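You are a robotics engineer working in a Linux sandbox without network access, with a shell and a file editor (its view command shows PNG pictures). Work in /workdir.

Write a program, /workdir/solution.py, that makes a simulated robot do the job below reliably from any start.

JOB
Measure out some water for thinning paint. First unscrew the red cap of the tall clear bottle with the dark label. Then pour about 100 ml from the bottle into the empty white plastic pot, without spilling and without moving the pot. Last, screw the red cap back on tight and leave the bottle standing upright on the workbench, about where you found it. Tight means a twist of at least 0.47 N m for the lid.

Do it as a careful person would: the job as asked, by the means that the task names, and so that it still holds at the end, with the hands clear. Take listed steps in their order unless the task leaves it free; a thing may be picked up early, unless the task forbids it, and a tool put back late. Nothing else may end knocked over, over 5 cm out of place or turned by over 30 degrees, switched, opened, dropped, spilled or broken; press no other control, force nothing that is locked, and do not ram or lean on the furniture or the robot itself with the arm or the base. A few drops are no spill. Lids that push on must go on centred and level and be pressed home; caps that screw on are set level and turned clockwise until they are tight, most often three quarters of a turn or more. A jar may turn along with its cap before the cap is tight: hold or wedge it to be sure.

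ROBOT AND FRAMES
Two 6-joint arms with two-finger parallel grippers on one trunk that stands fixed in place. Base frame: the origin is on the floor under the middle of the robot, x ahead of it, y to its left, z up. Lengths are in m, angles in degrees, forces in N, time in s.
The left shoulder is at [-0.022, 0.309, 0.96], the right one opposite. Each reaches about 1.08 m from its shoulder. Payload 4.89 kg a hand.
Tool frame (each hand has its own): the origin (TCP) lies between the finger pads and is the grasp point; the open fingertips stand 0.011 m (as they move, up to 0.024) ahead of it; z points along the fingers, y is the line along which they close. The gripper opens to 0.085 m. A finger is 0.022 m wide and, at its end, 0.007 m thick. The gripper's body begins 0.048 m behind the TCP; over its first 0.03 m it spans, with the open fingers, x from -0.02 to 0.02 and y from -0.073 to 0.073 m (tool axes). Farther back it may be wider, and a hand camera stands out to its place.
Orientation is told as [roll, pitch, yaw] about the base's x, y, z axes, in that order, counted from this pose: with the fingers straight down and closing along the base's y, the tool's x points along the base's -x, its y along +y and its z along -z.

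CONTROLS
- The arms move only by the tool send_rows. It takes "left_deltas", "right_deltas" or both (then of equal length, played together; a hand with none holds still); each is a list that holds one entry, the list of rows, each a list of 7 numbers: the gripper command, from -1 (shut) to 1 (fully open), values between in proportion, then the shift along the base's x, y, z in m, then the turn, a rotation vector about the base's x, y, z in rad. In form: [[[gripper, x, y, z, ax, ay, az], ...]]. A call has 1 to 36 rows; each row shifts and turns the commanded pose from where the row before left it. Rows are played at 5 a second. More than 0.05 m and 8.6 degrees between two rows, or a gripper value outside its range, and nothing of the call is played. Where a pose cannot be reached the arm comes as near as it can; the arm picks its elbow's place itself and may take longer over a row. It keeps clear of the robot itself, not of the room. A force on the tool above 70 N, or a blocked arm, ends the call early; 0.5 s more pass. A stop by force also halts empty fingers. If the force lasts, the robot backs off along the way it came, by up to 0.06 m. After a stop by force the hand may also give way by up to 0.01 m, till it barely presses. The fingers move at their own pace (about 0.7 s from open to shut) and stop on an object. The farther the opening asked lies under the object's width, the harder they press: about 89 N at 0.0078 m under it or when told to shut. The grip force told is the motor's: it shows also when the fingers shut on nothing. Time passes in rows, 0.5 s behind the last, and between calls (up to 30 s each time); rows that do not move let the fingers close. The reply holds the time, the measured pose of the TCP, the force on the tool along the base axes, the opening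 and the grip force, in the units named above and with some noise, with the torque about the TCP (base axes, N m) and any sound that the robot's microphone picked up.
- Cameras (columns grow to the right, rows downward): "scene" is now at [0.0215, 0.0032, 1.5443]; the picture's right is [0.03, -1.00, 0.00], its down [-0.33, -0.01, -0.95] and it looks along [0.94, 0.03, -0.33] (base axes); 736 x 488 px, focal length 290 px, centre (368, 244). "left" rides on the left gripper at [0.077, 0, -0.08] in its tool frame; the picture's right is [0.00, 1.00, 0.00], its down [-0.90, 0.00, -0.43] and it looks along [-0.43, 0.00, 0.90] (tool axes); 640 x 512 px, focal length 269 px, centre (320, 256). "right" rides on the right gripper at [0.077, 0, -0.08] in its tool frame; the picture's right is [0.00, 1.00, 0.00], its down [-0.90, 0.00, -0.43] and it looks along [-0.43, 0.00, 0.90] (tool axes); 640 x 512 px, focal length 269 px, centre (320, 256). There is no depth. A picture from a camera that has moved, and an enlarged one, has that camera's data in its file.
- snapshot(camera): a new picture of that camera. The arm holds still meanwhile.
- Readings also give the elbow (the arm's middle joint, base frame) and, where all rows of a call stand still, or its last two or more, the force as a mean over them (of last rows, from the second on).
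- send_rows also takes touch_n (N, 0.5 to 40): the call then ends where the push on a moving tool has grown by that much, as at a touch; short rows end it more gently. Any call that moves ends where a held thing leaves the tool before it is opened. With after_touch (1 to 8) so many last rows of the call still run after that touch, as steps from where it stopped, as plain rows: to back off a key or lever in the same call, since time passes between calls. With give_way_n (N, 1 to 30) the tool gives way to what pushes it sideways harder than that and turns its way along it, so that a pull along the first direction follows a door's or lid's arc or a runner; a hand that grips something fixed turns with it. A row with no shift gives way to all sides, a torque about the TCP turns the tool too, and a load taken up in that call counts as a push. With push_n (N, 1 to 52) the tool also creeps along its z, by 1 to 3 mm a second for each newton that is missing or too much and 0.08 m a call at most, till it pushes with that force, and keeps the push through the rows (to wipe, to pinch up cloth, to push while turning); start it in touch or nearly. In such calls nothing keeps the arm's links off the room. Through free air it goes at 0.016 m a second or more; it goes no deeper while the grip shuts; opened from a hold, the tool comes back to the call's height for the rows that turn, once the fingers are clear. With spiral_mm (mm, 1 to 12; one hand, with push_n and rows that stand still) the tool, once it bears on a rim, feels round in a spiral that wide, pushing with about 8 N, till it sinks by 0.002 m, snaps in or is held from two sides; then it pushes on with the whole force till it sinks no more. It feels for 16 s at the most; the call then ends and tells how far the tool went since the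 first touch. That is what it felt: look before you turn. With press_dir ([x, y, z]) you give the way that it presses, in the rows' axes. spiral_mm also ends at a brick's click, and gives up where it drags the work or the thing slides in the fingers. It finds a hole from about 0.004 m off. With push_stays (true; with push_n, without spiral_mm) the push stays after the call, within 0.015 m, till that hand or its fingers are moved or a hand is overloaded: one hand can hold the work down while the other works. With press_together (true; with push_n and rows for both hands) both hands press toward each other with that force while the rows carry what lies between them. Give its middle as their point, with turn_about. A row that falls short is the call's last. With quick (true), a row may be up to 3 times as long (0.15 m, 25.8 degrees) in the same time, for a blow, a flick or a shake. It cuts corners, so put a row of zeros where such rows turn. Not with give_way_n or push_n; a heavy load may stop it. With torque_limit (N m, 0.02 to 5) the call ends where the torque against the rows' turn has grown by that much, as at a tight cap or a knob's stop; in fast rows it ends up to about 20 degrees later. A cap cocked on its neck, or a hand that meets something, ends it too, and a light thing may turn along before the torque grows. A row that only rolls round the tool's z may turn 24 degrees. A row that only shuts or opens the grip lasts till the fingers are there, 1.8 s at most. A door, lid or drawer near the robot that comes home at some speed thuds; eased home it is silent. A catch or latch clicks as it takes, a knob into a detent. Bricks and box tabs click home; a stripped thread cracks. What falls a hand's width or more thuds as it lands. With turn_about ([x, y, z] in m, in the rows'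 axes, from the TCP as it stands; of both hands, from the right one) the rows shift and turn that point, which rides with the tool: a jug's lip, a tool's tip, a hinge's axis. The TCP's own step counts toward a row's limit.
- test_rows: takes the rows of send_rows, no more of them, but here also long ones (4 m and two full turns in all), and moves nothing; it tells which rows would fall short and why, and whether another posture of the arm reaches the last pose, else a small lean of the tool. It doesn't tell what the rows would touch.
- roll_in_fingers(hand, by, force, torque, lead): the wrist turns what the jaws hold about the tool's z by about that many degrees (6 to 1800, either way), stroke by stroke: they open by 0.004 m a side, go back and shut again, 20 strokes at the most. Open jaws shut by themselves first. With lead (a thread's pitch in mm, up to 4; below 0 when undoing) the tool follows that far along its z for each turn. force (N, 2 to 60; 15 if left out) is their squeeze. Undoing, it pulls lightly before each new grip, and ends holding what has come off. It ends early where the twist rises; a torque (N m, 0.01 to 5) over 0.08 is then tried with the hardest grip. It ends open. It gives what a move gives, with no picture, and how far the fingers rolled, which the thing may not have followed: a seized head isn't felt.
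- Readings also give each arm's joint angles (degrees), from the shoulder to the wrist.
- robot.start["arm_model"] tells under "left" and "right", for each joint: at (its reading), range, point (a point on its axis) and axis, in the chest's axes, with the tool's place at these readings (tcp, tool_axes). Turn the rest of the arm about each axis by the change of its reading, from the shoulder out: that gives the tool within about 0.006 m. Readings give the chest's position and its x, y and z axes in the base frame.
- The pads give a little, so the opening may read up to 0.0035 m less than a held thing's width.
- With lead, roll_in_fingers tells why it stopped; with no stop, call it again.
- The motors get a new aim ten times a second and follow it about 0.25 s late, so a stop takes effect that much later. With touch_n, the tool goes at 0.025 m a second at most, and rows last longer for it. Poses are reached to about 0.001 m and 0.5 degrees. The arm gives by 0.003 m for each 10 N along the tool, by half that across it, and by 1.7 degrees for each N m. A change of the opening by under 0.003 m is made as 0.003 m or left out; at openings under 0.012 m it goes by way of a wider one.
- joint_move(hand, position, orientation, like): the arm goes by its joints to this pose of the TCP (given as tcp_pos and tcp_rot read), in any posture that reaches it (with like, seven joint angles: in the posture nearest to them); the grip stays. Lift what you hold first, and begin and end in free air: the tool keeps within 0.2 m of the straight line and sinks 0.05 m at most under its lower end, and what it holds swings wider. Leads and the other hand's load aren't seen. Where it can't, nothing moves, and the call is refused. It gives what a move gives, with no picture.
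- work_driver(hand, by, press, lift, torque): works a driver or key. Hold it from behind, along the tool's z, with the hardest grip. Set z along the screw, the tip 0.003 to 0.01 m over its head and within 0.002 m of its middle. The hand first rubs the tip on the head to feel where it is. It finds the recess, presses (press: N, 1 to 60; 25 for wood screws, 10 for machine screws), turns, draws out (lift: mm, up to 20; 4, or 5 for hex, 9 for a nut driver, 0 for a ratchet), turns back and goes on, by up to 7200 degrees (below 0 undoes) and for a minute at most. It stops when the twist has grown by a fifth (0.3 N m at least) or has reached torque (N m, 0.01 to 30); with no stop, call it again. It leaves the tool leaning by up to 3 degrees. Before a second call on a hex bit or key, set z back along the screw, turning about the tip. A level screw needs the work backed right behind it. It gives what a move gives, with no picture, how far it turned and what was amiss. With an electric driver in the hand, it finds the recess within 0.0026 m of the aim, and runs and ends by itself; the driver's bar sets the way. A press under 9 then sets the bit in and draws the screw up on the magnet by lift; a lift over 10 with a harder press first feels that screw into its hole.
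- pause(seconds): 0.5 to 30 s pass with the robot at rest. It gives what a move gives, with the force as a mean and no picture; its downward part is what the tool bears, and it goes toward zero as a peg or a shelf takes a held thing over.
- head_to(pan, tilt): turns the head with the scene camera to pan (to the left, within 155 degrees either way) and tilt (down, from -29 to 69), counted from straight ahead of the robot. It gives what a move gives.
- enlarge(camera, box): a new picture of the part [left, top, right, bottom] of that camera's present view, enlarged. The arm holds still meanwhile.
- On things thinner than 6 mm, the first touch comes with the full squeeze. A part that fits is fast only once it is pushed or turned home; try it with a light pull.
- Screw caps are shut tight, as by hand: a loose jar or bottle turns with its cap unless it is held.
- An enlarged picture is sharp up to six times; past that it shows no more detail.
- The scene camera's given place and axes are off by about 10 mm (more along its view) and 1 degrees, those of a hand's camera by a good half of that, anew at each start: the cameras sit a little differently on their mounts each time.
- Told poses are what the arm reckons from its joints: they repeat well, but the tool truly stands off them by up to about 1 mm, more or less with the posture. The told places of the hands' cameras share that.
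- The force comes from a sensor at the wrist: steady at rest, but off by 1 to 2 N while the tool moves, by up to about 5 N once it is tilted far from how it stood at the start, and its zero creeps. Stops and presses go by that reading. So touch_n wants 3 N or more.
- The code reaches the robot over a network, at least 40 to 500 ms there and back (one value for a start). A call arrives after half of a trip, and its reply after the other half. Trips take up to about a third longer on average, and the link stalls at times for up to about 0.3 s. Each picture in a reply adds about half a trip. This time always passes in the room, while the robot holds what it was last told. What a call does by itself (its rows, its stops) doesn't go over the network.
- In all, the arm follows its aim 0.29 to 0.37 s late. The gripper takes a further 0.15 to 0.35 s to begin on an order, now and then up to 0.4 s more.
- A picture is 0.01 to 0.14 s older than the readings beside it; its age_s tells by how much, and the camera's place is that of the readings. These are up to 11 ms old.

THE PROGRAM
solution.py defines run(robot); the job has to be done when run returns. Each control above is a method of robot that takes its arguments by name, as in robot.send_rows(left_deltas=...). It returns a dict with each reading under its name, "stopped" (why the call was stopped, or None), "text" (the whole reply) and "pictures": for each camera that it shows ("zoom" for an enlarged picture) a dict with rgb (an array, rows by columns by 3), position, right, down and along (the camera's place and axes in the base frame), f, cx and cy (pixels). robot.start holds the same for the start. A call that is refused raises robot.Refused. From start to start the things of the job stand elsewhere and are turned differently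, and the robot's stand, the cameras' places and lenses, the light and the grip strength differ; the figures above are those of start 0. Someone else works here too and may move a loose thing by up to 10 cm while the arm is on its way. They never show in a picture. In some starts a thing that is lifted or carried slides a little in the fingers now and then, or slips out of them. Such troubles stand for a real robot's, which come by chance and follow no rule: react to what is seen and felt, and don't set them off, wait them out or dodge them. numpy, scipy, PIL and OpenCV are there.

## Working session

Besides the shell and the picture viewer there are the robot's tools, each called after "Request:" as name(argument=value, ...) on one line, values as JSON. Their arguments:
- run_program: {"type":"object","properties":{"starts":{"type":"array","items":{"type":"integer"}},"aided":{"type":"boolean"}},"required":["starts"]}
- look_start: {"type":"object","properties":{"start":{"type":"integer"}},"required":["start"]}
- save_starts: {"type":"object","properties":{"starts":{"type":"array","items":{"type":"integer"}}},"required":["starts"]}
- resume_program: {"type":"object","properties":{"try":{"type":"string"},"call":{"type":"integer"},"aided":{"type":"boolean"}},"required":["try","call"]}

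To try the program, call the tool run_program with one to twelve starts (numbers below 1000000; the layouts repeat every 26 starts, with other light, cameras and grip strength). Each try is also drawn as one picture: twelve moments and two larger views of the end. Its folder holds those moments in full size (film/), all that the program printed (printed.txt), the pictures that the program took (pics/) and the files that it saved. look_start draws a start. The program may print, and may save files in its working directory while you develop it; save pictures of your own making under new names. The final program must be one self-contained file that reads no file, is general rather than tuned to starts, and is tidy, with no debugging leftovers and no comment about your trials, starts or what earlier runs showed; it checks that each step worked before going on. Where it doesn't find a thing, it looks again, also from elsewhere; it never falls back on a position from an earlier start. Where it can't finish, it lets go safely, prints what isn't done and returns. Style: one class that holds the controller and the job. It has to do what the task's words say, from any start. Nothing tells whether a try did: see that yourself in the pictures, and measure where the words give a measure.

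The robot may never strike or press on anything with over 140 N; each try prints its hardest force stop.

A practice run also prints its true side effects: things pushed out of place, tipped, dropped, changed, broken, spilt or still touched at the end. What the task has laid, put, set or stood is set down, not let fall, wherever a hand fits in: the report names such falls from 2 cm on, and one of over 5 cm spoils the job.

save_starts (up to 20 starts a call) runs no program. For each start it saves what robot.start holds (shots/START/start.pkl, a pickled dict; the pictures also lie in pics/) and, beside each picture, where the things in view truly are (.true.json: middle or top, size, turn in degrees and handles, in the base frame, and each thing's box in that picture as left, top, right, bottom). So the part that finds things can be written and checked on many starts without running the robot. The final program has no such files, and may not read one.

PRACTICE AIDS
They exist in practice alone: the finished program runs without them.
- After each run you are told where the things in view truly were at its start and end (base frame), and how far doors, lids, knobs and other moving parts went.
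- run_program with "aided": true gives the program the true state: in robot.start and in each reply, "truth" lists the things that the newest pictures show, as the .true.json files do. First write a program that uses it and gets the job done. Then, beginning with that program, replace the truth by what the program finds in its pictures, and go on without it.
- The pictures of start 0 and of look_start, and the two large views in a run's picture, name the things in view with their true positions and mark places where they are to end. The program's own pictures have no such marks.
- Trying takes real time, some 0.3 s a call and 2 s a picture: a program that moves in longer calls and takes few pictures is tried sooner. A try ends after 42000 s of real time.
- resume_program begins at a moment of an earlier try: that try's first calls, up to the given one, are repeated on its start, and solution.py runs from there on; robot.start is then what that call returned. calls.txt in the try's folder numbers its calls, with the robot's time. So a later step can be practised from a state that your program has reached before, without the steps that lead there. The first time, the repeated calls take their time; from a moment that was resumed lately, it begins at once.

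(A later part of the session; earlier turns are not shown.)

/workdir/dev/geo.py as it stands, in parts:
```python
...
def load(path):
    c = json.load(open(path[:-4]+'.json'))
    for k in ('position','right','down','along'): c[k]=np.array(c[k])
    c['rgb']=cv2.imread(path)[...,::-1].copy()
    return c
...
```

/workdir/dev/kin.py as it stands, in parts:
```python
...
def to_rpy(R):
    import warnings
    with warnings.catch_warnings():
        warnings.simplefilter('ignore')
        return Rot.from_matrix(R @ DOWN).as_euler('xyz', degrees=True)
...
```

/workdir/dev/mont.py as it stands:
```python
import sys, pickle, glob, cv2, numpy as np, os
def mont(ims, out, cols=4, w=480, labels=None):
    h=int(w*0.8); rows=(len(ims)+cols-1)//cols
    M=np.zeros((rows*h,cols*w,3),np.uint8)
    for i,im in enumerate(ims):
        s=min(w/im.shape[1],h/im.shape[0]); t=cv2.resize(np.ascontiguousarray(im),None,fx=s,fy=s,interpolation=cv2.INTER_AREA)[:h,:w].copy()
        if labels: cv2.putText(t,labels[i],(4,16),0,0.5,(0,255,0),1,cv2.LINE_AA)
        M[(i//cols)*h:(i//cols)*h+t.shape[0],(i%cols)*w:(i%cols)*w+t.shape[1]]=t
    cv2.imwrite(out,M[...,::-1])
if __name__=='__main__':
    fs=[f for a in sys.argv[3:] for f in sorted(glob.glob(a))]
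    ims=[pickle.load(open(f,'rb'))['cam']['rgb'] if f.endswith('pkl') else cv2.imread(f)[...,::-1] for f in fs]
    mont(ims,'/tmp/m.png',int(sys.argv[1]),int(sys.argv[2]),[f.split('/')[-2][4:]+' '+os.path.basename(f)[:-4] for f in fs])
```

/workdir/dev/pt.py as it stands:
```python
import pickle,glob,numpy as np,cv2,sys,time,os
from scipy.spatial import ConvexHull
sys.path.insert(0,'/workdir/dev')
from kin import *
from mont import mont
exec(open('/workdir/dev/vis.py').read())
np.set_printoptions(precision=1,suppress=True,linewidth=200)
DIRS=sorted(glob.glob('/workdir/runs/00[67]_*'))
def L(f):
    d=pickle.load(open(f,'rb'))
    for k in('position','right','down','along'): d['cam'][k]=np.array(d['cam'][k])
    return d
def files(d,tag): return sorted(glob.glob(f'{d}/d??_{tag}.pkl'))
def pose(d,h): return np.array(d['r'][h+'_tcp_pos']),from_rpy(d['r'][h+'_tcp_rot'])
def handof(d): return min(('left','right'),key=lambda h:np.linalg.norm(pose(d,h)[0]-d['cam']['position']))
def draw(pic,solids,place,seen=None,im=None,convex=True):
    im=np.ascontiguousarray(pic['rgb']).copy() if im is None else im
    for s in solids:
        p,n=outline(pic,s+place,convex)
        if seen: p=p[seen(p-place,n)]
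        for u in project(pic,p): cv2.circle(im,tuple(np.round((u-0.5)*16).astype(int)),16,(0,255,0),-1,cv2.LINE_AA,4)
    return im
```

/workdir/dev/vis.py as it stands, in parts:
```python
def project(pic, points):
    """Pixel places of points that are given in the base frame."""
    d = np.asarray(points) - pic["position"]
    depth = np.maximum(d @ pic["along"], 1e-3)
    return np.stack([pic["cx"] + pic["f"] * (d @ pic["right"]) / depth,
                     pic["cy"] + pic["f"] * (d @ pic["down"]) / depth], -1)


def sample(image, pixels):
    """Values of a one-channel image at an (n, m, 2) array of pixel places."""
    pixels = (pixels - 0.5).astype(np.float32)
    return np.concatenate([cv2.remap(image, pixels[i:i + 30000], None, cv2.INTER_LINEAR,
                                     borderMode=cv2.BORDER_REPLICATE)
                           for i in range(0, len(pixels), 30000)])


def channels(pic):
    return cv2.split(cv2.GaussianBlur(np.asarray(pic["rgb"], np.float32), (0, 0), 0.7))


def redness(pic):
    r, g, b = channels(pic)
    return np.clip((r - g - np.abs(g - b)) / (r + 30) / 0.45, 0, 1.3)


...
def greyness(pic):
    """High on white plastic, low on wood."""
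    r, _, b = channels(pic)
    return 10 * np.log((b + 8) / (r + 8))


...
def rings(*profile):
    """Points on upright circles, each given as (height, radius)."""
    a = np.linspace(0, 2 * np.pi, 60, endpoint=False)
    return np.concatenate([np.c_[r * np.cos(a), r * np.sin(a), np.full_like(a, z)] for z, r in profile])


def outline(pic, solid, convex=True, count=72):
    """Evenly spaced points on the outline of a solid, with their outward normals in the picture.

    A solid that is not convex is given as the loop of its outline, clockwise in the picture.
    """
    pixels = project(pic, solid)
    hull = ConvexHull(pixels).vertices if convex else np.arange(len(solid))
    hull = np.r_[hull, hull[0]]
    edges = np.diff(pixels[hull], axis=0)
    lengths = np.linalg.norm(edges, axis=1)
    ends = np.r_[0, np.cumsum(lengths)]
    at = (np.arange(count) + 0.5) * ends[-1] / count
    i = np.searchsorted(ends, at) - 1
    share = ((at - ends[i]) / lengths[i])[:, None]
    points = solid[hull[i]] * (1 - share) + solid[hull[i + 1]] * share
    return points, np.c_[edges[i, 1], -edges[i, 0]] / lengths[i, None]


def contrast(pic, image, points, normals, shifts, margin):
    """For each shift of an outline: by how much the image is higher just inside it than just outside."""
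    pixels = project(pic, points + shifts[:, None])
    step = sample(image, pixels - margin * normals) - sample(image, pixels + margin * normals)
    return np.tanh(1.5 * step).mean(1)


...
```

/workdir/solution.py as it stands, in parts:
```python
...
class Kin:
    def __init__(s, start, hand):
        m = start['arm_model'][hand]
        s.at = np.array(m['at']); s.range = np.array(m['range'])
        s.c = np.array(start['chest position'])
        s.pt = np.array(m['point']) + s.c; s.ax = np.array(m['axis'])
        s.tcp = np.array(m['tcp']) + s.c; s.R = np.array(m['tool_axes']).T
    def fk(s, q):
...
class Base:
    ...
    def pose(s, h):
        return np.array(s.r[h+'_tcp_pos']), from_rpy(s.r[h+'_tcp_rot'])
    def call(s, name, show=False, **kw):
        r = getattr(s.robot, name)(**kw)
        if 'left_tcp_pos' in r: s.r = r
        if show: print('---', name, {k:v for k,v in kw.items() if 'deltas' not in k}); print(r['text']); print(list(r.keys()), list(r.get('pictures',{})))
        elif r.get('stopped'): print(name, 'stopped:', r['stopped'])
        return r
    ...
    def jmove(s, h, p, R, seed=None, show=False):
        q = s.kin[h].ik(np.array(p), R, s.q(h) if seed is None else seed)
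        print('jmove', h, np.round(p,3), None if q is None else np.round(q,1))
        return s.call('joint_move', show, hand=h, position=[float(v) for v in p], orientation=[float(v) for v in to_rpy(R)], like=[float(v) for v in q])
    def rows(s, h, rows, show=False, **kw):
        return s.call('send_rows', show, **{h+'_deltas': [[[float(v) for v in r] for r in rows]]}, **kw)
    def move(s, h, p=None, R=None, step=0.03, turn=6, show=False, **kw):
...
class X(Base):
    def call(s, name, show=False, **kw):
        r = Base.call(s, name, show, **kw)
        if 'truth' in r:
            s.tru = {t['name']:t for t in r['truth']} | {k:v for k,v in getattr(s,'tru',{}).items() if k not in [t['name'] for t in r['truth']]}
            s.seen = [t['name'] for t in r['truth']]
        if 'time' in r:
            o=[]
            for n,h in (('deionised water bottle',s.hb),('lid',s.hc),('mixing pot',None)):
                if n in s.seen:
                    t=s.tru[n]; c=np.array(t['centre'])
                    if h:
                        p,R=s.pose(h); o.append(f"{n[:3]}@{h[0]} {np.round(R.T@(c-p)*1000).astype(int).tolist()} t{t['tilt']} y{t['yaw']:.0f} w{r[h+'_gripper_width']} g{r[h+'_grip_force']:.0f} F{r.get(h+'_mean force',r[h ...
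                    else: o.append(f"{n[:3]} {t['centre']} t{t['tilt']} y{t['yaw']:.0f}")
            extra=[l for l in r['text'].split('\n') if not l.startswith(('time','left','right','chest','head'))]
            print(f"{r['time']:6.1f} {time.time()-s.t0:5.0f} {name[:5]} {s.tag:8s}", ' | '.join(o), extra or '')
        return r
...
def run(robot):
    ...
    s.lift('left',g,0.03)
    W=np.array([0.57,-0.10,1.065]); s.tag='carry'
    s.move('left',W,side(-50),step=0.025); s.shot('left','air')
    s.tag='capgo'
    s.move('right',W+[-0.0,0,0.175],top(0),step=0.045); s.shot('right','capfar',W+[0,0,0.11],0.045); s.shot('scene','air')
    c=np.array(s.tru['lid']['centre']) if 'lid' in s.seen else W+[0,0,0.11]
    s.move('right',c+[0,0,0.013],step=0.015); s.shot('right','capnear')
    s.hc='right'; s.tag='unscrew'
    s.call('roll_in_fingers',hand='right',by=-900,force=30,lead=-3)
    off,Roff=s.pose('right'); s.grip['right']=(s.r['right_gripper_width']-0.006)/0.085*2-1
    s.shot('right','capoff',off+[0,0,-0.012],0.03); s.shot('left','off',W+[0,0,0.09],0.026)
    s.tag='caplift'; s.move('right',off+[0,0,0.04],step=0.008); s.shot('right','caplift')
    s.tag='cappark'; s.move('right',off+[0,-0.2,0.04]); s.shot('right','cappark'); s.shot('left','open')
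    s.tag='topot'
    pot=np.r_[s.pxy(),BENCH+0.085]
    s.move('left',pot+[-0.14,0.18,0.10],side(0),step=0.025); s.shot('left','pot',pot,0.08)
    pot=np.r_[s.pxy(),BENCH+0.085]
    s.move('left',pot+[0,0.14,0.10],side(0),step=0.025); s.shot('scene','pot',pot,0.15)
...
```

View /tmp/m.png

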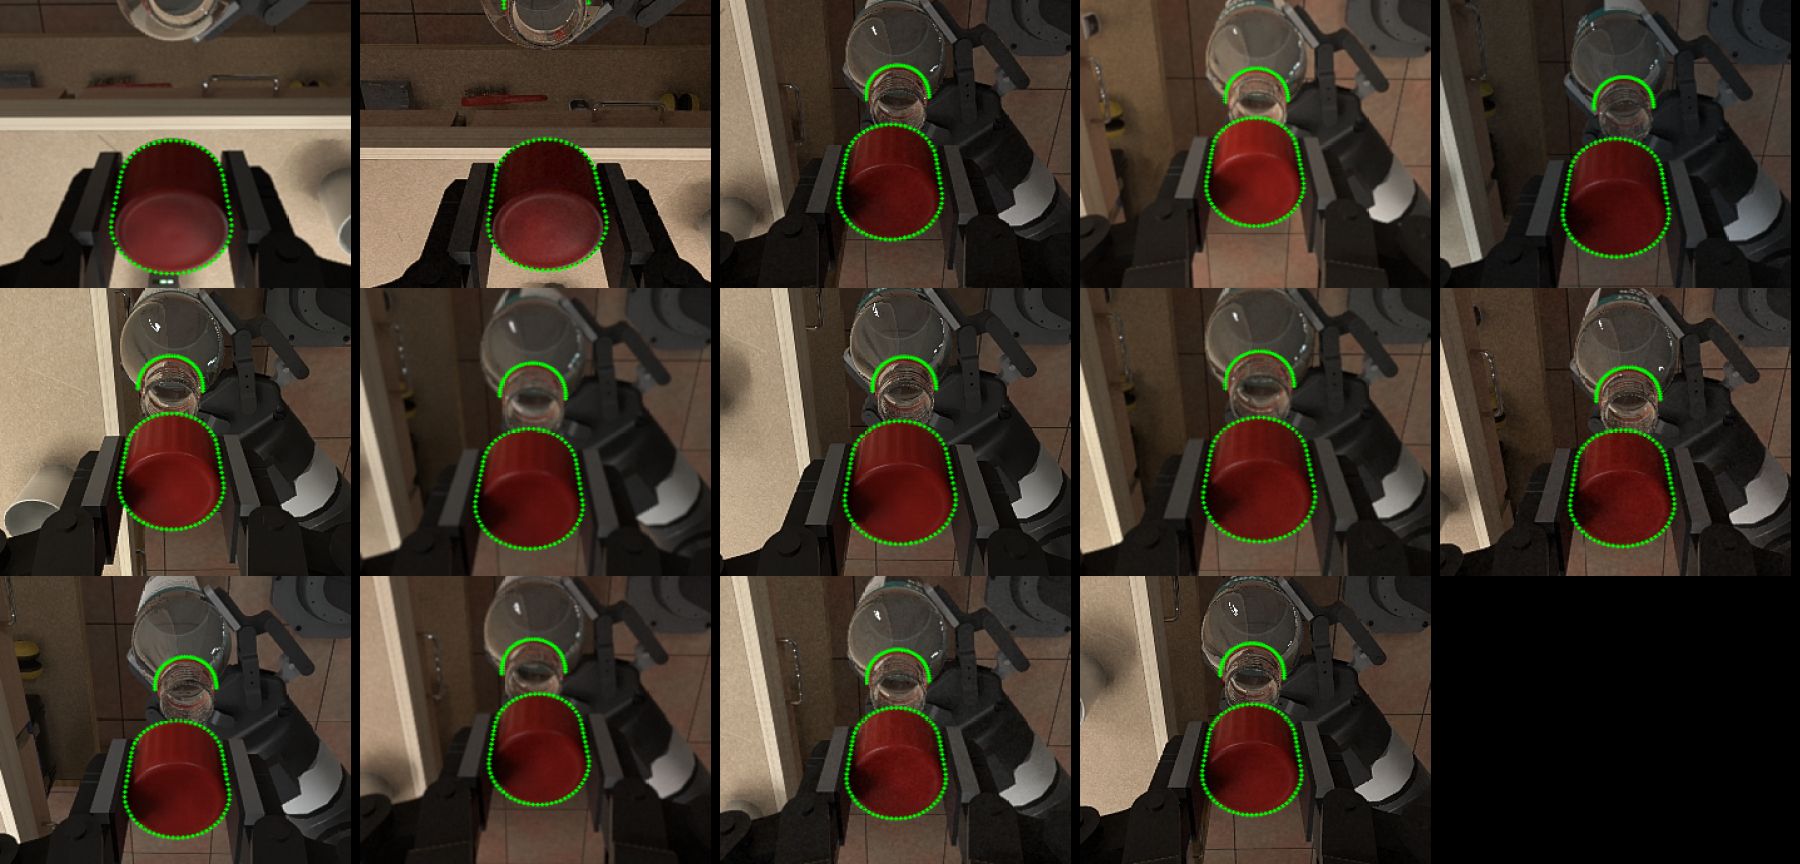

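```bash
cd /workdir; cat > /tmp/t7.py <<'E'
exec(open('/workdir/dev/pt.py').read())
for D in DIRS[1:6]:
    print(D[-7:],end=' ')
    for tag in('caplift','cappark','neck'):
        d=L(files(D,tag)[0]); p,R=pose(d,'right'); pic=d['cam']
        red=redness(pic); red[:250]=0
        n,lab,st,ce=cv2.connectedComponentsWithStats((red>0.6).astype(np.uint8)); i=1+np.argmax(st[1:,4])
        print(R.T@(pic['position']-p)*1000, R.T@pic['right']*57.3, ce[i],round(to_rpy(R)[2]),end=' | ')
    print()
E
python3 /tmp/t7.py
```

```text
_start1 [ 76.1  -1.1 -79.4] [-0.  57.3  0.1] [328.2 333.5] 174 | [ 76.4  -1.2 -79.2] [-0.  57.3  0.1] [328.4 333.9] 174 | [ 78.    1.1 -79.1] [-0.1 57.3 -0.2] [328.3 334.1] 0 | 
start10 [ 75.8   0.8 -79.1] [-0.  57.3  0.1] [316.8 315.4] 172 | [ 76.    0.6 -79.6] [ 0.1 57.3  0.1] [316.7 315.6] 172 | [ 77.4   1.  -79.1] [ 0.1 57.3 -0. ] [318.3 315.3] 90 | 
start11 [ 78.  -1. -79.] [ 0.  57.3  0. ] [319.1 307.9] 173 | [ 77.9  -1.6 -78.6] [ 0.  57.3 -0.1] [319. 308.] 173 | [ 76.1  -0.5 -79.8] [-0.  57.3  0.1] [319.4 307.7] 90 | 
start12 [ 78.4  -0.4 -79.3] [ 0.  57.3  0.1] [319.9 328.6] 172 | [ 78.5  -0.4 -78.8] [ 0.1 57.3 -0. ] [320.  328.7] 172 | [ 76.5  -1.5 -79.2] [ 0.  57.3  0. ] [320.6 328.6] 90 | 
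start13 [ 77.4  -0.7 -79.6] [-0.1 57.3 -0.1] [315.7 316.6] 173 | [ 77.2  -0.8 -79.3] [-0.1 57.3 -0.2] [315.7 316.9] 173 | [ 76.   -0.7 -79.6] [-0.  57.3 -0.1] [316.3 316.8] 90 | 
```

```bash
cd /workdir; cat > dev/sur.py <<'E'
def search_bench(pic, score):
    """The best place on the bench, and its score. `score(middle, shifts)` rates the places round a middle."""
    shifts = np.stack(np.meshgrid(np.arange(-0.1, 0.1, 0.004), np.arange(-0.1, 0.1, 0.003), [0.0]), -1).reshape(-1, 3)
    best = (None, -np.inf)
    for x in (0.7, 0.9, 1.1):
        for y in np.arange(-0.7, 0.55, 0.2):
            middle = np.array([x, y, BENCH])
            u, v = project(pic, middle + shifts + [0, 0, 0.15]).T
            height, width = np.shape(pic["rgb"])[:2]
            scores = np.where((u > 0) & (u < width) & (v > 0) & (v < height), score(middle, shifts), -1)
            if scores.max() > best[1]:
                best = (middle + shifts[scores.argmax()], scores.max())
    return best


def find_bottle(pic):
    """A red cap over a label with a teal upper border."""
    red, teal = (cv2.GaussianBlur(f(pic), (0, 0), 1.0) for f in (redness, tealness))

    def score(middle, shifts):
        cap = contrast(pic, red, *outline(pic, middle + [0, 0, CAP_HEIGHT] + CAP_AND_RING, count=24), shifts, 2.0)
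        border = middle + rings((LABEL_TOP - 0.005, BODY_RADIUS))
        border = border[(border - middle)[:, :2] @ (pic["position"] - middle)[:2] > 0.01]
        return cap + sample(teal, project(pic, border + shifts[:, None])).mean(1)

    return search_bench(pic, score)


def find_pot(pic):
    """A pale round mouth at the height of the pot's rim, over an evenly pale wall."""
    grey, shade = (cv2.GaussianBlur(f(pic), (0, 0), 1.0) for f in (greyness, darkness))
    dark = (shade > np.percentile(shade, 20) + 2.4).astype(np.float32)

    def score(middle, shifts):
        mouth = contrast(pic, grey, *outline(pic, middle + [0, 0, POT_HEIGHT] + POT_RIM, count=32), shifts, 2.0)
        inside = middle + rings((POT_HEIGHT, 0.03), (POT_HEIGHT / 2, 0.025))[::5]
        return mouth - 2 * sample(dark, project(pic, inside + shifts[:, None])).mean(1)

    return search_bench(pic, score)
E
cat > /tmp/t8.py <<'E'
exec(open('/workdir/dev/pt.py').read())
BENCH=0.91;CAP_HEIGHT=0.235;LABEL_TOP=0.133;BODY_RADIUS=0.038;POT_HEIGHT=0.085
CAP_AND_RING=rings((0.011,0.016),(-0.017,0.017)); POT_RIM=rings((0,0.0436))
exec(open('/workdir/dev/sur.py').read())
for D in DIRS:
  print(D[-7:],end=' ')
  for tag in('surveyZ','survey'):
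    d=L(files(D,tag)[0]); pic=d['cam']; t=time.time()
    for fn,n,h in((find_bottle,'deionised water bottle',.25),(find_pot,'mixing pot',.085)):
        p,s=fn(pic); c=np.array(d['truth'][n]['centre'])
        q=dict(pic); im=pic['rgb'].copy(); b=np.r_[c[:2],BENCH]
        cv2.fillConvexPoly(im,cv2.convexHull(project(pic,b+rings((0,.06),(h+.02,.06))).astype(np.int32)),im[tuple(project(pic,b+[-.02,-.1,0]).astype(int)[::-1])].tolist()); q['rgb']=im
        print(np.round((p-c)[:2]*1000).astype(int),round(s,2),'next',round(fn(q)[1],2),end=' | ')
  print(round((time.time()-t)/2,1))
E
python3 /tmp/t8.py
```

```text
_start0 [ 39 -50] 1.18 next 0.63 | [ 17 -26] 0.95 next 0.62 | [ 35 -47] 0.91 next 0.72 | [ 141 -611] 1.0 next 1.0 | 0.3
_start1 [ 43 -12] 1.17 next 0.7 | [27 -6] 0.96 next 0.72 | [ 43 -12] 0.94 next 0.59 | [27 -6] 0.94 next 0.85 | 0.3
start10 [47 14] 1.16 next 0.75 | [20 15] 0.9 next 0.75 | [51 14] 0.87 next 0.62 | [20 15] 0.91 next 0.88 | 0.3
start11 [14 15] 0.92 next 0.65 | [-2 14] 0.94 next 0.72 | [14 15] 0.73 next 0.7 | [ 266 -723] 0.92 next 0.92 | 0.3
start12 [36  0] 1.26 next 0.68 | [12  4] 0.95 next 0.7 | [32  0] 0.91 next 0.72 | [ 260 -447] 0.97 next 0.97 | 0.4
start13 [ 0 19] 1.16 next 0.64 | [-13  29] 0.94 next 0.72 | [-4 22] 0.93 next 0.72 | [-13  26] 0.94 next 0.9 | 0.3
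start15 [ 41 -15] 1.08 next 0.8 | [31 -9] 0.95 next 0.71 | [ 41 -15] 0.85 next 0.73 | [31 -9] 0.95 next 0.81 | 0.3
_start3 [10 17] 1.18 next 0.63 | [ 4 21] 0.97 next 0.85 | [ 6 20] 0.87 next 0.7 | [ 100 -591] 0.99 next 0.99 | 0.3
_start4 [-14   2] 0.95 next 0.8 | [-28  -3] 0.97 next 0.72 | [-22   2] 0.87 next 0.72 | [-32  -3] 0.95 next 0.82 | 0.3
_start5 [14 12] 1.07 next 0.65 | [ 4 13] 0.95 next 0.75 | [10 12] 0.97 next 0.71 | [ 260 -694] 0.91 next 0.91 | 0.4
_start6 [ 17 -17] 1.18 next 0.63 | [  5 -12] 0.96 next 0.82 | [ 13 -17] 0.9 next 0.71 | [  1 -12] 0.92 next 0.9 | 0.4
_start7 [-40   7] 0.88 next 0.7 | [-19   1] 0.95 next 0.76 | [-20   4] 0.85 next 0.68 | [-19   1] 0.95 next 0.82 | 0.4
_start8 [-32  22] 0.93 next 0.74 | [ 193 -641] 0.73 next 0.73 | [-48  28] 0.92 next 0.66 | [ 193 -641] 0.83 next 0.83 | 0.4
_start9 [ 25 -10] 1.13 next 0.63 | [12 -2] 0.95 next 0.76 | [297  88] 0.71 next 0.71 | [ 8 -2] 0.95 next 0.86 | 0.4
```

```bash
cd /workdir; python3 - <<'E'
s=open('dev/sur.py').read()
i=s.index('def find_bottle')
s=s[:i]+'''def against_bench(pic):
    """How much greener, bluer and darker than the bench top each pixel is, as logarithms."""
    r, g, b = (np.log(c + 8) for c in channels(pic))
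    bench = r > np.percentile(r, 75)
    return (c - np.median(c[bench]) for c in (g - r, b - r, -r))


def find_bottle(pic):
    """A red cap over a label with a teal upper border."""
    red = cv2.GaussianBlur(redness(pic), (0, 0), 1.0)
    green, blue, _ = against_bench(pic)
    teal = cv2.dilate(np.clip((green - 0.22) / 0.15, 0, 1), np.ones((5, 1)))
    label = np.clip(blue / 0.1, 0, 1)

    def score(middle, shifts):
        def facing(image, *heights):
            points = rings(*[(z, BODY_RADIUS) for z in heights])[::3]
            points = middle + points[points[:, :2] @ unit((pic["position"] - middle)[:2]) > 0.02]
            return sample(image, project(pic, points + shifts[:, None])).mean(1)

        cap = contrast(pic, red, *outline(pic, middle + [0, 0, CAP_HEIGHT] + CAP_AND_RING, count=24), shifts, 2.0)
        return cap * facing(teal, LABEL_TOP - 0.005) * facing(label, 0.06, 0.1)

    return search_bench(pic, score)


def find_pot(pic):
    """A round mouth at the height of the pot's rim, bluer than the wood, over an evenly pale wall."""
    green, blue, dark = against_bench(pic)
    grey = cv2.GaussianBlur(greyness(pic), (0, 0), 1.0)
    uneven = np.hypot(*np.gradient(cv2.GaussianBlur(dark, (0, 0), 1.0)))
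    pale = ((dark < 1.3) & (green < 0.25) & (blue > -0.03) & (uneven < 0.07)).astype(np.float32)

    def score(middle, shifts):
        mouth = contrast(pic, grey, *outline(pic, middle + [0, 0, POT_HEIGHT] + POT_RIM, count=32), shifts, 2.0)
        inside = middle + rings((POT_HEIGHT, 0.025), (0.025, 0.022))[::5]
        return mouth * sample(pale, project(pic, inside + shifts[:, None])).mean(1) ** 2

    return search_bench(pic, score)
'''
open('dev/sur.py','w').write(s)
E
sed -i 's/^BENCH=0.91;/unit=lambda v:v\/np.linalg.norm(v);BENCH=0.91;/' /tmp/t8.py; python3 /tmp/t8.py
```

```text
_start0 [ 51 -53] 0.51 next 0.01 | [ 17 -29] 0.89 next 0.37 | [ 51 -53] 0.24 next 0.01 | [309 413] 0.59 next 0.59 | 0.4
_start1 [ 47 -12] 0.5 next 0.0 | [27 -6] 0.96 next 0.39 | [ 55 -15] 0.29 next 0.01 | [27 -6] 0.52 next 0.43 | 0.4
start10 [59 17] 0.36 next 0.0 | [20 15] 0.9 next 0.51 | [63 17] 0.12 next 0.0 | [24 15] 0.9 next 0.48 | 0.4
start11 [10 15] 0.47 next 0.0 | [-2 14] 0.94 next 0.4 | [30 18] 0.0 next 0.0 | [ 174 -153] 0.55 next 0.56 | 0.4
start12 [40 -3] 0.42 next 0.01 | [12  4] 0.95 next 0.39 | [48  0] 0.07 next 0.01 | [ 276 -435] 0.44 next 0.44 | 0.4
start13 [-8 25] 0.37 next 0.02 | [-13  29] 0.94 next 0.45 | [ 8 19] 0.35 next 0.03 | [-13  26] 0.79 next 0.43 | 0.4
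start15 [ 49 -18] 0.38 next 0.0 | [31 -9] 0.95 next 0.38 | [ 49 -18] 0.28 next 0.0 | [31 -9] 0.95 next 0.44 | 0.4
_start3 [ 6 20] 0.58 next 0.0 | [ 8 24] 0.6 next 0.57 | [10 17] 0.39 next 0.01 | [260 269] 0.48 next 0.48 | 0.4
_start4 [-18  -1] 0.28 next 0.0 | [-28   0] 0.85 next 0.4 | [-6  2] 0.12 next 0.0 | [-28  -3] 0.64 next 0.44 | 0.4
_start5 [10 15] 0.39 next 0.01 | [ 4 13] 0.95 next 0.43 | [30 12] 0.08 next 0.0 | [308 219] 0.48 next 0.48 | 0.4
_start6 [ 13 -17] 0.47 next 0.0 | [  1 -12] 0.84 next 0.39 | [ 29 -23] 0.35 next 0.0 | [-207  532] 0.48 next 0.48 | 0.4
_start7 [-20   4] 0.35 next 0.01 | [-19   1] 0.95 next 0.44 | [-20   7] 0.29 next 0.01 | [-19   1] 0.95 next 0.51 | 0.4
_start8 [-36  22] 0.31 next 0.0 | [-43  -2] 0.51 next 0.36 | [-40  22] 0.36 next 0.0 | [-43  -2] 0.5 next 0.44 | 0.4
_start9 [29 -8] 0.5 next 0.0 | [12 -5] 0.77 next 0.44 | [33 -8] 0.1 next 0.0 | [312 267] 0.44 next 0.44 | 0.4
```

```bash
cd /workdir; python3 - <<'E'
s=open('dev/sur.py').read()
s=s.replace('''        mouth = contrast(pic, grey, *outline(pic, middle + [0, 0, POT_HEIGHT] + POT_RIM, count=32), shifts, 2.0)
''','''        points, normals = outline(pic, middle + [0, 0, POT_HEIGHT] + POT_RIM, count=32)
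        quarters = [contrast(pic, grey, p, n, shifts, 2.0) for p, n in zip(np.split(points, 4), np.split(normals, 4))]
        mouth = np.sort(quarters, axis=0)[:3].mean(0)
''').replace("uneven < 0.07","uneven < 0.1").replace("blue > -0.03","blue > -0.08")
open('dev/sur.py','w').write(s)
s=open('/tmp/t8.py').read()
s=s.replace("for tag in('surveyZ','survey'):","for tag in('surveyZ',):").replace("round(fn(q)[1],2),end","round(fn(q)[1],2),np.round(fn(q)[0]-c,2)[:2]*100,end")
open('/tmp/t8.py','w').write(s)
E
python3 /tmp/t8.py
```

```text
_start0 [ 51 -53] 0.51 next 0.01 [ 22. -39.] | [ 17 -26] 0.94 next 0.41 [13.  1.] | 0.6
_start1 [ 47 -12] 0.5 next 0.0 [ 26. -67.] | [27 -6] 0.95 next 0.31 [ 24. -41.] | 0.6
start10 [59 17] 0.36 next 0.0 [ 20. -73.] | [20 15] 0.89 next 0.47 [ 26. -14.] | 0.6
start11 [10 15] 0.47 next 0.0 [ 30. -68.] | [-2 11] 0.94 next 0.29 [  9. -73.] | 0.6
start12 [40 -3] 0.42 next 0.01 [ 16. -50.] | [12  4] 0.95 next 0.36 [ 27. -44.] | 0.7
start13 [-8 25] 0.37 next 0.02 [ 28. -44.] | [-13  29] 0.93 next 0.45 [ 35. -58.] | 0.6
start15 [ 49 -18] 0.38 next 0.0 [ 31. -71.] | [31 -9] 0.94 next 0.37 [14. -0.] | 0.6
_start3 [ 6 20] 0.58 next 0.0 [ 24. -26.] | [ 4 24] 0.94 next 0.65 [ 11. -60.] | 0.6
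_start4 [-18  -1] 0.28 next 0.0 [ 20. -79.] | [-32  -3] 0.96 next 0.32 [ 26. -44.] | 0.6
_start5 [10 15] 0.39 next 0.01 [ 31. -55.] | [ 4 13] 0.94 next 0.36 [ 13. -24.] | 0.6
_start6 [ 13 -17] 0.47 next 0.0 [ 28. -40.] | [  1 -12] 0.96 next 0.27 [ 21. -41.] | 0.6
_start7 [-20   4] 0.35 next 0.01 [ 35. -54.] | [-19   1] 0.95 next 0.36 [35. 10.] | 0.6
_start8 [-36  22] 0.31 next 0.0 [ 28. -31.] | [-43  -2] 0.45 next 0.33 [ -1. -64.] | 0.6
_start9 [29 -8] 0.5 next 0.0 [ 45. -37.] | [12 -2] 0.93 next 0.44 [  3. -23.] | 0.6
```

```bash
cd /workdir; cat > dev/main.py <<'E'
"""Open the water bottle, pour 100 ml into the mixing pot, close the bottle tight and stand it back.

The left hand holds the bottle and pours; the right hand works the cap, and first brings the bottle
over if it stands beyond the left hand's reach. Things are found by fitting their outlines to the
pictures. The water is measured by the weight that the left wrist loses.
"""
import time
import warnings

import cv2
import numpy as np
from scipy.spatial import ConvexHull
from scipy.spatial.transform import Rotation

UP = np.array([0.0, 0.0, 1.0])
FINGERS_DOWN = np.diag([-1.0, 1.0, -1.0])
FINGERS_AHEAD = np.array([[0.0, 0.0, 1.0], [0.0, -1.0, 0.0], [1.0, 0.0, 0.0]])

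# The job.
AMOUNT = 100.0          # ml
SHORT_BY = 10.0         # ml; a larger shortfall is topped up
TWIST = 0.65            # N m; leaves a margin over the 0.47 asked for
THREAD_LEAD = 3.0       # mm
NEWTON_PER_ML = 0.00981

# The things, in m. Heights count from the bench top.
BENCH = 0.91
BODY_RADIUS, LABEL_TOP = 0.038, 0.133
RING_RADIUS, RING_HEIGHT = 0.0165, 0.220    # the red ring that stays on the neck
MOUTH_RADIUS, MOUTH_HEIGHT = 0.0115, 0.243
CAP_HEIGHT = 0.235
POT_RADIUS, POT_HEIGHT = 0.0436, 0.085
CAP_PROFILE = ((0.011, 0.015), (0.0105, 0.0162), (0.009, 0.017), (-0.011, 0.017))
INNER_PROFILE = ((0.0, 0.030), (0.012, 0.037), (0.155, 0.037), (0.208, MOUTH_RADIUS))

# How they are handled.
OPEN, ON_BOTTLE, ON_CAP = 0.085, 0.067, 0.028    # openings asked of the jaws
GRIP_HEIGHT = 0.125
CARRY_LIFT = 0.04
CAP_HOVER = 0.045
CAP_STATION = np.array([0.57, -0.10, BENCH + GRIP_HEIGHT + CARRY_LIFT])    # both hands reach well here
CAP_STATION_HEADING = -50
SIDE_POSTURE = (20, 35, 0, 90, 25, -90, 0)
TOP_POSTURE = (20, 10, 0, 70, 80, 90, 20)
ARM_LAG = 0.33          # s


class WaterMeasurer:
    """The controller and the job."""

    def __init__(self, robot):
        self.robot = robot
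        self.readings = robot.start
        self.arms = robot.start["arm_model"]
        self.chest = np.array(robot.start["chest position"])
        self.opening = {"left": OPEN, "right": OPEN}
        self.views = {}             # per camera: its latest full picture, a hand camera's in tool axes
        self.calibrated = set()
        self.bottle = self.pot = None    # points on the bench top
        self.home = None            # where the bottle was found, and the heading it was taken with
        self.stand = None           # where the left hand takes it and sets it down, and the heading
        self.fetch_heading = None   # the right hand's heading at the stand, if it brought the bottle
        self.holder = None          # the hand that has the bottle
        self.capped = True
        self.cap_in_hand = False
        self.parting = None         # how cap and neck stood when they came apart
        self.full_weight = None
        self.poured = 0.0
        self.content = None         # ml in the bottle, once a pour has told

    # ---------------------------------------------------------------- geometry

    @staticmethod
    def unit(vector):
        return vector / np.linalg.norm(vector)

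    @staticmethod
    def turned(axis, degrees):
        return cv2.Rodrigues(np.asarray(axis, float) * np.radians(degrees))[0]

    @classmethod
    def level(cls, heading):
        """Tool axes with the fingers level and the camera on top."""
        return cls.turned(UP, heading) @ FINGERS_AHEAD

    @staticmethod
    def gap(point, start, end):
        """Distance in plan from a point to a stretch."""
        way, offset = (end - start)[:2], (point - start)[:2]
        return np.linalg.norm(offset - way * np.clip(offset @ way / (way @ way + 1e-9), 0, 1))

    @staticmethod
    def circles(*profile):
        """Points on level circles, each given as (height, radius)."""
        a = np.linspace(0, 2 * np.pi, 60, endpoint=False)
        return np.concatenate([np.c_[r * np.cos(a), r * np.sin(a), np.full_like(a, z)] for z, r in profile])

    def joints_for(self, hand, position, axes, posture):
        """Joint angles near a posture that reach a pose, or None."""
        arm = self.arms[hand]
        angles = np.array(posture, float)
        for _ in range(60):
            turn, shift, points, directions = np.eye(3), self.chest, [], []
            for point, axis, change in zip(np.array(arm["point"]), np.array(arm["axis"]), angles - arm["at"]):
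                points.append(turn @ point + shift)
                directions.append(turn @ axis)
                turn = turn @ self.turned(axis, change)
                shift = points[-1] - turn @ point
            tcp = turn @ arm["tcp"] + shift
            twist = Rotation.from_matrix(axes @ np.array(arm["tool_axes"]) @ turn.T).as_rotvec()
            error = np.r_[position - tcp, 0.3 * twist]
            if np.linalg.norm(error) < 3e-4:
                return angles
            jacobian = np.c_[np.cross(directions, tcp - np.array(points)), 0.3 * np.array(directions)].T
            step = np.degrees(jacobian.T @ np.linalg.solve(jacobian @ jacobian.T + 1e-4 * np.eye(6), error))
            angles = np.clip(angles + step * min(1, 15 / np.abs(step).max()), *np.array(arm["range"]).T)
        return None

    def strain(self, hand, position, axes):
        """How awkward a level pose is for an arm; infinite if it is near full stretch or a wrist lock."""
        angles = self.joints_for(hand, position, axes, SIDE_POSTURE)
        if angles is None or angles[3] < 28 or abs(angles[5] + 90) > 55:
            return np.inf
        return abs(angles[5] + 90) / 60 + max(0, 50 - angles[3]) / 20

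    def heading_to(self, hand, place):
        """The best heading for taking the bottle at a place, with the arm clear of the pot; or None."""
        costs = {}
        for heading in range(-60, 61, 5):
            axes = self.level(heading)
            room = self.gap(self.pot, place - 0.45 * axes[:, 2], place)
            if room > 0.12:
                costs[heading] = (self.strain(hand, place + GRIP_HEIGHT * UP, axes)
                                  + abs(heading) / 90 + 20 * max(0, 0.18 - room))
        best = min(costs, key=costs.get, default=None)
        return best if best is not None and np.isfinite(costs[best]) else None

    # ---------------------------------------------------------------- moving

    def call(self, control, **arguments):
        self.readings = getattr(self.robot, control)(**arguments)
        return self.readings

    def pose(self, hand):
        turn = Rotation.from_euler("xyz", self.readings[hand + "_tcp_rot"], degrees=True)
        return np.array(self.readings[hand + "_tcp_pos"]), turn.as_matrix() @ FINGERS_DOWN

    def play(self, hand, steps, **options):
        """Play steps of shift and turn. Returns why they ended early, or None."""
        rows = [[2 * self.opening[hand] / OPEN - 1] + [float(v) for v in step] for step in steps]
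        for first in range(0, len(rows), 36):
            stopped = self.call("send_rows", **{hand + "_deltas": [rows[first:first + 36]]}, **options)["stopped"]
            if stopped:
                return stopped
        return None

    def steps_to(self, hand, position, axes, stride):
        """Equal steps in a straight line to a pose, and a still one for the arm to settle."""
        here, now = self.pose(hand)
        twist = np.zeros(3) if axes is None else Rotation.from_matrix(axes @ now.T).as_rotvec()
        count = int(np.ceil(max(np.linalg.norm(position - here) / stride, np.degrees(np.linalg.norm(twist)) / 7, 1)))
        return [np.r_[position - here, twist] / count] * count + [np.zeros(6)]

    def move(self, hand, position, axes=None, stride=0.03, within=0.006):
        """Go to a pose through free air."""
        for _ in range(3):
            stopped = self.play(hand, self.steps_to(hand, position, axes, stride))
            miss = np.linalg.norm(self.pose(hand)[0] - position)
            if stopped or miss < within:
                break
        if miss > 0.006:
            raise RuntimeError(f"the {hand} hand did not get where it was sent ({stopped or 'out of reach'})")

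    def lower(self, hand, depth):
        """Go down slowly till something is touched. Tells whether it was."""
        return bool(self.play(hand, self.steps_to(hand, self.pose(hand)[0] - depth * UP, None, 0.0025), touch_n=4))

    def swing(self, hand, position, axes, posture):
        """Go to a pose by the joints, in the given posture."""
        angles = self.joints_for(hand, np.array(position), axes, posture)
        with warnings.catch_warnings():
            warnings.simplefilter("ignore")    # level fingers are a gimbal lock of these angles
            orientation = Rotation.from_matrix(axes @ FINGERS_DOWN).as_euler("xyz", degrees=True)
        self.call("joint_move", hand=hand, position=[float(v) for v in position], orientation=orientation.tolist(),
                  like=[float(v) for v in (posture if angles is None else angles)])

    def spin(self, degrees):
        """Turn the right hand about the vertical."""
        count = int(np.ceil(abs(degrees) / 20))
        if count:
            self.play("right", [np.r_[0, 0, 0, np.radians(degrees / count) * UP]] * count + [np.zeros(6)])

    def set_jaws(self, hand, opening):
        self.opening[hand] = opening
        self.play(hand, [np.zeros(6)])

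    def bearing(self, hand, seconds=0.5):
        """The upward force on a hand at rest."""
        return self.call("pause", seconds=seconds)[hand + "_mean force"][2]

    def ready_pose(self, hand):
        """A level pose beside the bench's front, out of the scene camera's way."""
        side = 1 if hand == "left" else -1
        return np.array([0.58, side * 0.40, 1.2]), self.level(-side * 20)

    def rest(self, hand):
        """Take an empty hand out of the way: the left stays level, the right ends with the fingers down."""
        is_level = abs(self.pose(hand)[1][2, 2]) < 0.9
        if is_level:
            self.move(hand, *self.ready_pose(hand), stride=0.045)
        if hand == "right":
            self.swing(hand, (0.40, -0.55, 1.30), FINGERS_DOWN, TOP_POSTURE)
        elif not is_level:
            self.swing(hand, *self.ready_pose(hand), SIDE_POSTURE)

    # ---------------------------------------------------------------- pictures

    def picture(self, camera, around=None, radius=0.0):
        """A new picture, enlarged on the surroundings of some points if these are given."""
        tcp, axes = (np.zeros(3), np.eye(3)) if camera == "scene" else self.pose(camera)
        directions = ("right", "down", "along")
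        if around is None or camera not in self.views:
            pic = dict(self.robot.snapshot(camera=camera)["pictures"][camera])
            if camera not in self.calibrated:
                self.views[camera] = dict(pic, position=axes.T @ (pic["position"] - tcp),
                                          **{key: axes.T @ pic[key] for key in directions})
        view = self.views[camera]
        if around is not None:
            local = (np.atleast_2d(around) - tcp) @ axes
            pixels = self.project(view, local)
            margin = view["f"] * radius / np.linalg.norm(local - view["position"], axis=1, keepdims=True)
            size = np.array(np.shape(view["rgb"])[1::-1])
            low = np.clip((pixels - margin).min(0), 0, size - 40)
            high = np.clip((pixels + margin).max(0), low + 40, size)
            box = [int(v) for v in (*low, *high)]
            pic = dict(self.robot.enlarge(camera=camera, box=box)["pictures"]["zoom"])
        return dict(pic, position=tcp + axes @ view["position"], **{key: np.array(pic[key]) for key in directions})

    @staticmethod
    def project(pic, points):
        offset = points - pic["position"]
        depth = np.maximum(offset @ pic["along"], 1e-3)
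        return np.stack([pic["cx"] + pic["f"] * (offset @ pic["right"]) / depth,
                         pic["cy"] + pic["f"] * (offset @ pic["down"]) / depth], -1)

    @staticmethod
    def sample(image, pixels):
        """Values of a one-channel image at an (n, m, 2) array of pixel places."""
        return cv2.remap(image, (pixels - 0.5).astype(np.float32), None, cv2.INTER_LINEAR,
                         borderMode=cv2.BORDER_REPLICATE)

    @staticmethod
    def channels(pic):
        return cv2.split(cv2.GaussianBlur(np.asarray(pic["rgb"], np.float32), (0, 0), 0.7))

    def redness(self, pic):
        """About 1 on red plastic, also under a highlight; about 0 on wood, tiles and greys."""
        r, g, b = self.channels(pic)
        return np.clip((r - g - np.abs(g - b)) / (r + 30) / 0.45, 0, 1.3)

    def greyness(self, pic):
        """Higher on white plastic than on wood."""
        r, _, b = self.channels(pic)
        return 10 * np.log((b + 8) / (r + 8))

    def against_bench(self, pic):
        """How much greener, bluer and darker than the bench top each pixel is, as logarithms."""
        r, g, b = (np.log(c + 8) for c in self.channels(pic))
        bench = r >= np.percentile(r, 75)
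        return [c - np.median(c[bench]) for c in (g - r, b - r, -r)]

    def outline(self, pic, solid, convex=True, count=72):
        """Evenly spaced points on the outline of a solid, with their outward normals in the picture.

        A solid that is not convex is given as the loop of its outline, clockwise in the picture.
        """
        pixels = self.project(pic, solid)
        loop = ConvexHull(pixels, qhull_options="QJ").vertices if convex else np.arange(len(solid))
        loop = np.r_[loop, loop[0]]
        edges = np.diff(pixels[loop], axis=0)
        lengths = np.linalg.norm(edges, axis=1)
        ends = np.r_[0, np.cumsum(lengths)]
        along = (np.arange(count) + 0.5) * ends[-1] / count
        i = np.searchsorted(ends, along) - 1
        share = ((along - ends[i]) / lengths[i])[:, None]
        points = solid[loop[i]] * (1 - share) + solid[loop[i + 1]] * share
        return points, np.c_[edges[i, 1], -edges[i, 0]] / lengths[i, None]

    def contrast(self, pic, image, points, normals, shifts, margin):
        """For each shift of an outline: how clearly (up to 1) the image is higher inside it than outside."""
        pixels = self.project(pic, points + shifts[:, None])
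        step = self.sample(image, pixels - margin * normals) - self.sample(image, pixels + margin * normals)
        return np.tanh(1.5 * step).mean(1)

    def fit(self, pic, image, solids, place, spans, seen=None, convex=True):
        """Shift solids from a place, within the vectors `spans`, till their outlines match the image.

        `seen(points, normals)` picks the parts of the outlines to use. Returns the place and its contrast.
        """
        spans = np.array(spans)
        for _ in range(12):
            points, normals = map(np.concatenate, zip(*[self.outline(pic, place + s, convex) for s in solids]))
            if seen:
                chosen = seen(points - place, normals)
                points, normals = points[chosen], normals[chosen]
            pixels = self.project(pic, points)
            travel = [100 * np.linalg.norm(self.project(pic, points + s / 100) - pixels, axis=1).mean() for s in spans]
            pitch = np.clip(max(travel) / 12, 0.15, 30)
            counts = np.clip(np.ceil(travel / pitch), 3, 12).astype(int)
            grid = np.meshgrid(*[np.linspace(-1, 1, 2 * n + 1) for n in counts])
            shifts = np.stack(grid, -1).reshape(-1, len(spans)) @ spans
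            blur = max(0.6 * pitch, 1.0)
            scores = self.contrast(pic, cv2.GaussianBlur(image, (0, 0), blur), points, normals, shifts, 1.5 * blur)
            best = shifts[[scores.argmax()]]
            place = place + best[0]
            if pitch <= 0.15:
                break
            spans = spans * np.minimum(2.5 / counts, 0.6)[:, None]
        return place, self.contrast(pic, image, points, normals, best, 3.0)[0]

    def sight_spans(self, pic, place, depth, across, upward=None):
        """Search vectors along and across the line of sight to a place."""
        return [depth * self.unit(place - pic["position"]), across * pic["right"], (upward or across) * pic["down"]]

    def calibrate(self, hand):
        """Correct a hand camera's place by where it sees the dark faces of the open finger pads."""
        pic = self.picture(hand)
        tcp, axes = self.pose(hand)
        pads = [np.array([[x, y, z] for x in (-0.011, 0.011) for z in (-0.024, 0.011)]) @ axes.T
                for y in (-OPEN / 2, OPEN / 2)]
        place, score = self.fit(pic, -2 * np.log(self.channels(pic)[0] + 10), pads, tcp, 0.02 * axes.T,
                                seen=lambda points, _: points @ axes[:, 2] > -0.022)
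        if score > 0.55:
            correction = tcp - place
            self.views[hand]["position"] = self.views[hand]["position"] + axes.T @ correction
            self.calibrated.add(hand)
            pic["position"] = pic["position"] + correction
        return pic

    def fit_cap(self, pic, guess, spans):
        """The middle of the cap on the bottle, by its top and flanks; or None."""
        place, score = self.fit(pic, self.redness(pic), [self.circles(*CAP_PROFILE)], guess, spans,
                                seen=lambda points, _: points[:, 2] > CAP_PROFILE[-1][0] + 0.0005)
        return place if score > 0.45 else None

    def fit_ring_face(self, pic, guess, spans, upright=UP):
        """The middle of the neck's ring as seen from the side; or None."""
        toward = pic["position"] - guess
        toward = toward - upright * (toward @ upright)
        a = np.linspace(-1, 1, 25)[:, None] * np.arccos(RING_RADIUS / np.linalg.norm(toward))
        arc = RING_RADIUS * (np.cos(a) * self.unit(toward) + np.sin(a) * np.cross(upright, self.unit(toward)))
        loop = np.r_[arc + 0.0018 * upright, arc[::-1] - 0.0018 * upright]
        place, score = self.fit(pic, self.redness(pic), [loop], guess, spans, convex=False)
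        return place if score > 0.35 else None

    def fit_pot(self, pic, reach):
        """The pot's place on the bench, sought within some reach of where it was thought to be; or None."""
        rim = self.circles((POT_HEIGHT, POT_RADIUS))
        if (self.pot - pic["position"]) @ pic["along"] < 0.15:
            return None
        place, score = self.fit(pic, self.greyness(pic), [rim], self.pot, reach * np.eye(3)[:2])
        return place if score > 0.6 else None

    # ---------------------------------------------------------------- finding things from the head

    def search_bench(self, pic, rate):
        """The best place on the bench, and its rating. `rate(middle, shifts)` rates those round a middle."""
        grid = np.meshgrid(np.arange(-0.1, 0.1, 0.004), np.arange(-0.1, 0.1, 0.003), [0.0])
        shifts = np.stack(grid, -1).reshape(-1, 3)
        best, best_rating = None, 0.0
        for x in (0.7, 0.9, 1.1):
            for y in np.arange(-0.7, 0.55, 0.2):
                middle = np.array([x, y, BENCH])
                pixels = self.project(pic, middle + shifts + POT_HEIGHT * UP)
                in_view = np.all((pixels > 0) & (pixels < np.shape(pic["rgb"])[1::-1]), axis=1)
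                ratings = rate(middle, shifts) * in_view if in_view.any() else np.zeros(1)
                if ratings.max() > best_rating:
                    best, best_rating = middle + shifts[ratings.argmax()], ratings.max()
        return best, best_rating

    def find_bottle(self, pic):
        """A red cap over a label with a teal upper border; or None."""
        red = cv2.GaussianBlur(self.redness(pic), (0, 0), 1.0)
        green, blue, _ = self.against_bench(pic)
        teal = cv2.dilate(np.clip((green - 0.22) / 0.15, 0, 1), np.ones((5, 1)))
        label = np.clip(blue / 0.1, 0, 1)
        cap = self.circles((CAP_HEIGHT + 0.011, RING_RADIUS), (RING_HEIGHT - 0.002, RING_RADIUS))

        def rate(middle, shifts):
            def on_front(image, *heights):
                points = self.circles(*[(z, BODY_RADIUS) for z in heights])[::3]
                points = points[points[:, :2] @ self.unit((pic["position"] - middle)[:2]) > 0.02]
                return self.sample(image, self.project(pic, middle + points + shifts[:, None])).mean(1)

            return (self.contrast(pic, red, *self.outline(pic, middle + cap, count=24), shifts, 2.0)
                    * on_front(teal, LABEL_TOP - 0.005) * on_front(label, 0.06, 0.1))

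        place, rating = self.search_bench(pic, rate)
        return place if rating > 0.1 else None

    def find_pot(self, pic):
        """A round mouth, bluer than the wood all round, over an evenly pale wall; or None."""
        green, blue, dark = self.against_bench(pic)
        grey = cv2.GaussianBlur(self.greyness(pic), (0, 0), 1.0)
        uneven = np.hypot(*np.gradient(cv2.GaussianBlur(dark, (0, 0), 1.0)))
        pale = ((dark < 1.3) & (green < 0.25) & (blue > -0.08) & (uneven < 0.1)).astype(np.float32)
        rim = self.circles((POT_HEIGHT, POT_RADIUS))
        inside = self.circles((POT_HEIGHT, 0.025), (0.025, 0.022))[::5]

        def rate(middle, shifts):
            points, normals = self.outline(pic, middle + rim, count=32)
            quarters = [self.contrast(pic, grey, p, n, shifts, 2.0)
                        for p, n in zip(np.split(points, 4), np.split(normals, 4))]
            paleness = self.sample(pale, self.project(pic, middle + inside + shifts[:, None])).mean(1)
            return np.sort(quarters, axis=0)[:3].mean(0) * paleness ** 2

        place, rating = self.search_bench(pic, rate)
        return place if rating > 0.7 else None

    def survey(self, *things):
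        """Find the named things with the scene camera, turning the head as needed. Returns the last picture."""
        missing = list(things)
        for pan, radius in ((-8, 0.45), (10, 0.3), (-8, 0.3), (-26, 0.3), (24, 0.3), (-38, 0.3)):
            self.call("head_to", pan=pan, tilt=32)
            self.views.pop("scene", None)
            pic = self.picture("scene", np.array([0.88, 0.88 * np.tan(np.radians(pan)), BENCH + 0.09]), radius)
            for thing in list(missing):
                place = self.find_bottle(pic) if thing == "bottle" else self.find_pot(pic)
                if place is not None:
                    setattr(self, thing, place)
                    missing.remove(thing)
            if not missing:
                return pic
        raise RuntimeError(f"the {' and the '.join(missing)} could not be found")

    def clear_places(self, pic, places):
        """Those of the places round which a scene picture shows bare bench."""
        green, blue, dark = self.against_bench(pic)
        bare = ((np.abs(green) < 0.12) & (np.abs(blue) < 0.25) & (dark < 0.9)).astype(np.float32)
        patch = self.circles((0, 0.02), (0, 0.04), (0, 0.055))
        return places[self.sample(bare, self.project(pic, places[:, None] + patch)).mean(1) > 0.93]

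    # ---------------------------------------------------------------- handling the bottle

    def sight_bottle(self, hand, pic=None, reach=0.015):
        """Look at the bottle's top from the side and correct the bottle's place. Tells whether it was seen."""
        guess = self.bottle + (CAP_HEIGHT if self.capped else RING_HEIGHT) * UP
        pic = pic or self.picture(hand, guess, 0.03 + reach)
        spans = self.sight_spans(pic, guess, 0.015 + reach, reach, 0.012)
        top = self.fit_cap(pic, guess, spans) if self.capped else self.fit_ring_face(pic, guess, spans)
        if top is None or abs(top[2] - guess[2]) > 0.012:
            return False
        self.bottle = np.r_[top[:2], BENCH]
        return True

    def face_bottle(self, hand, heading, back, above):
        axes = self.level(heading)
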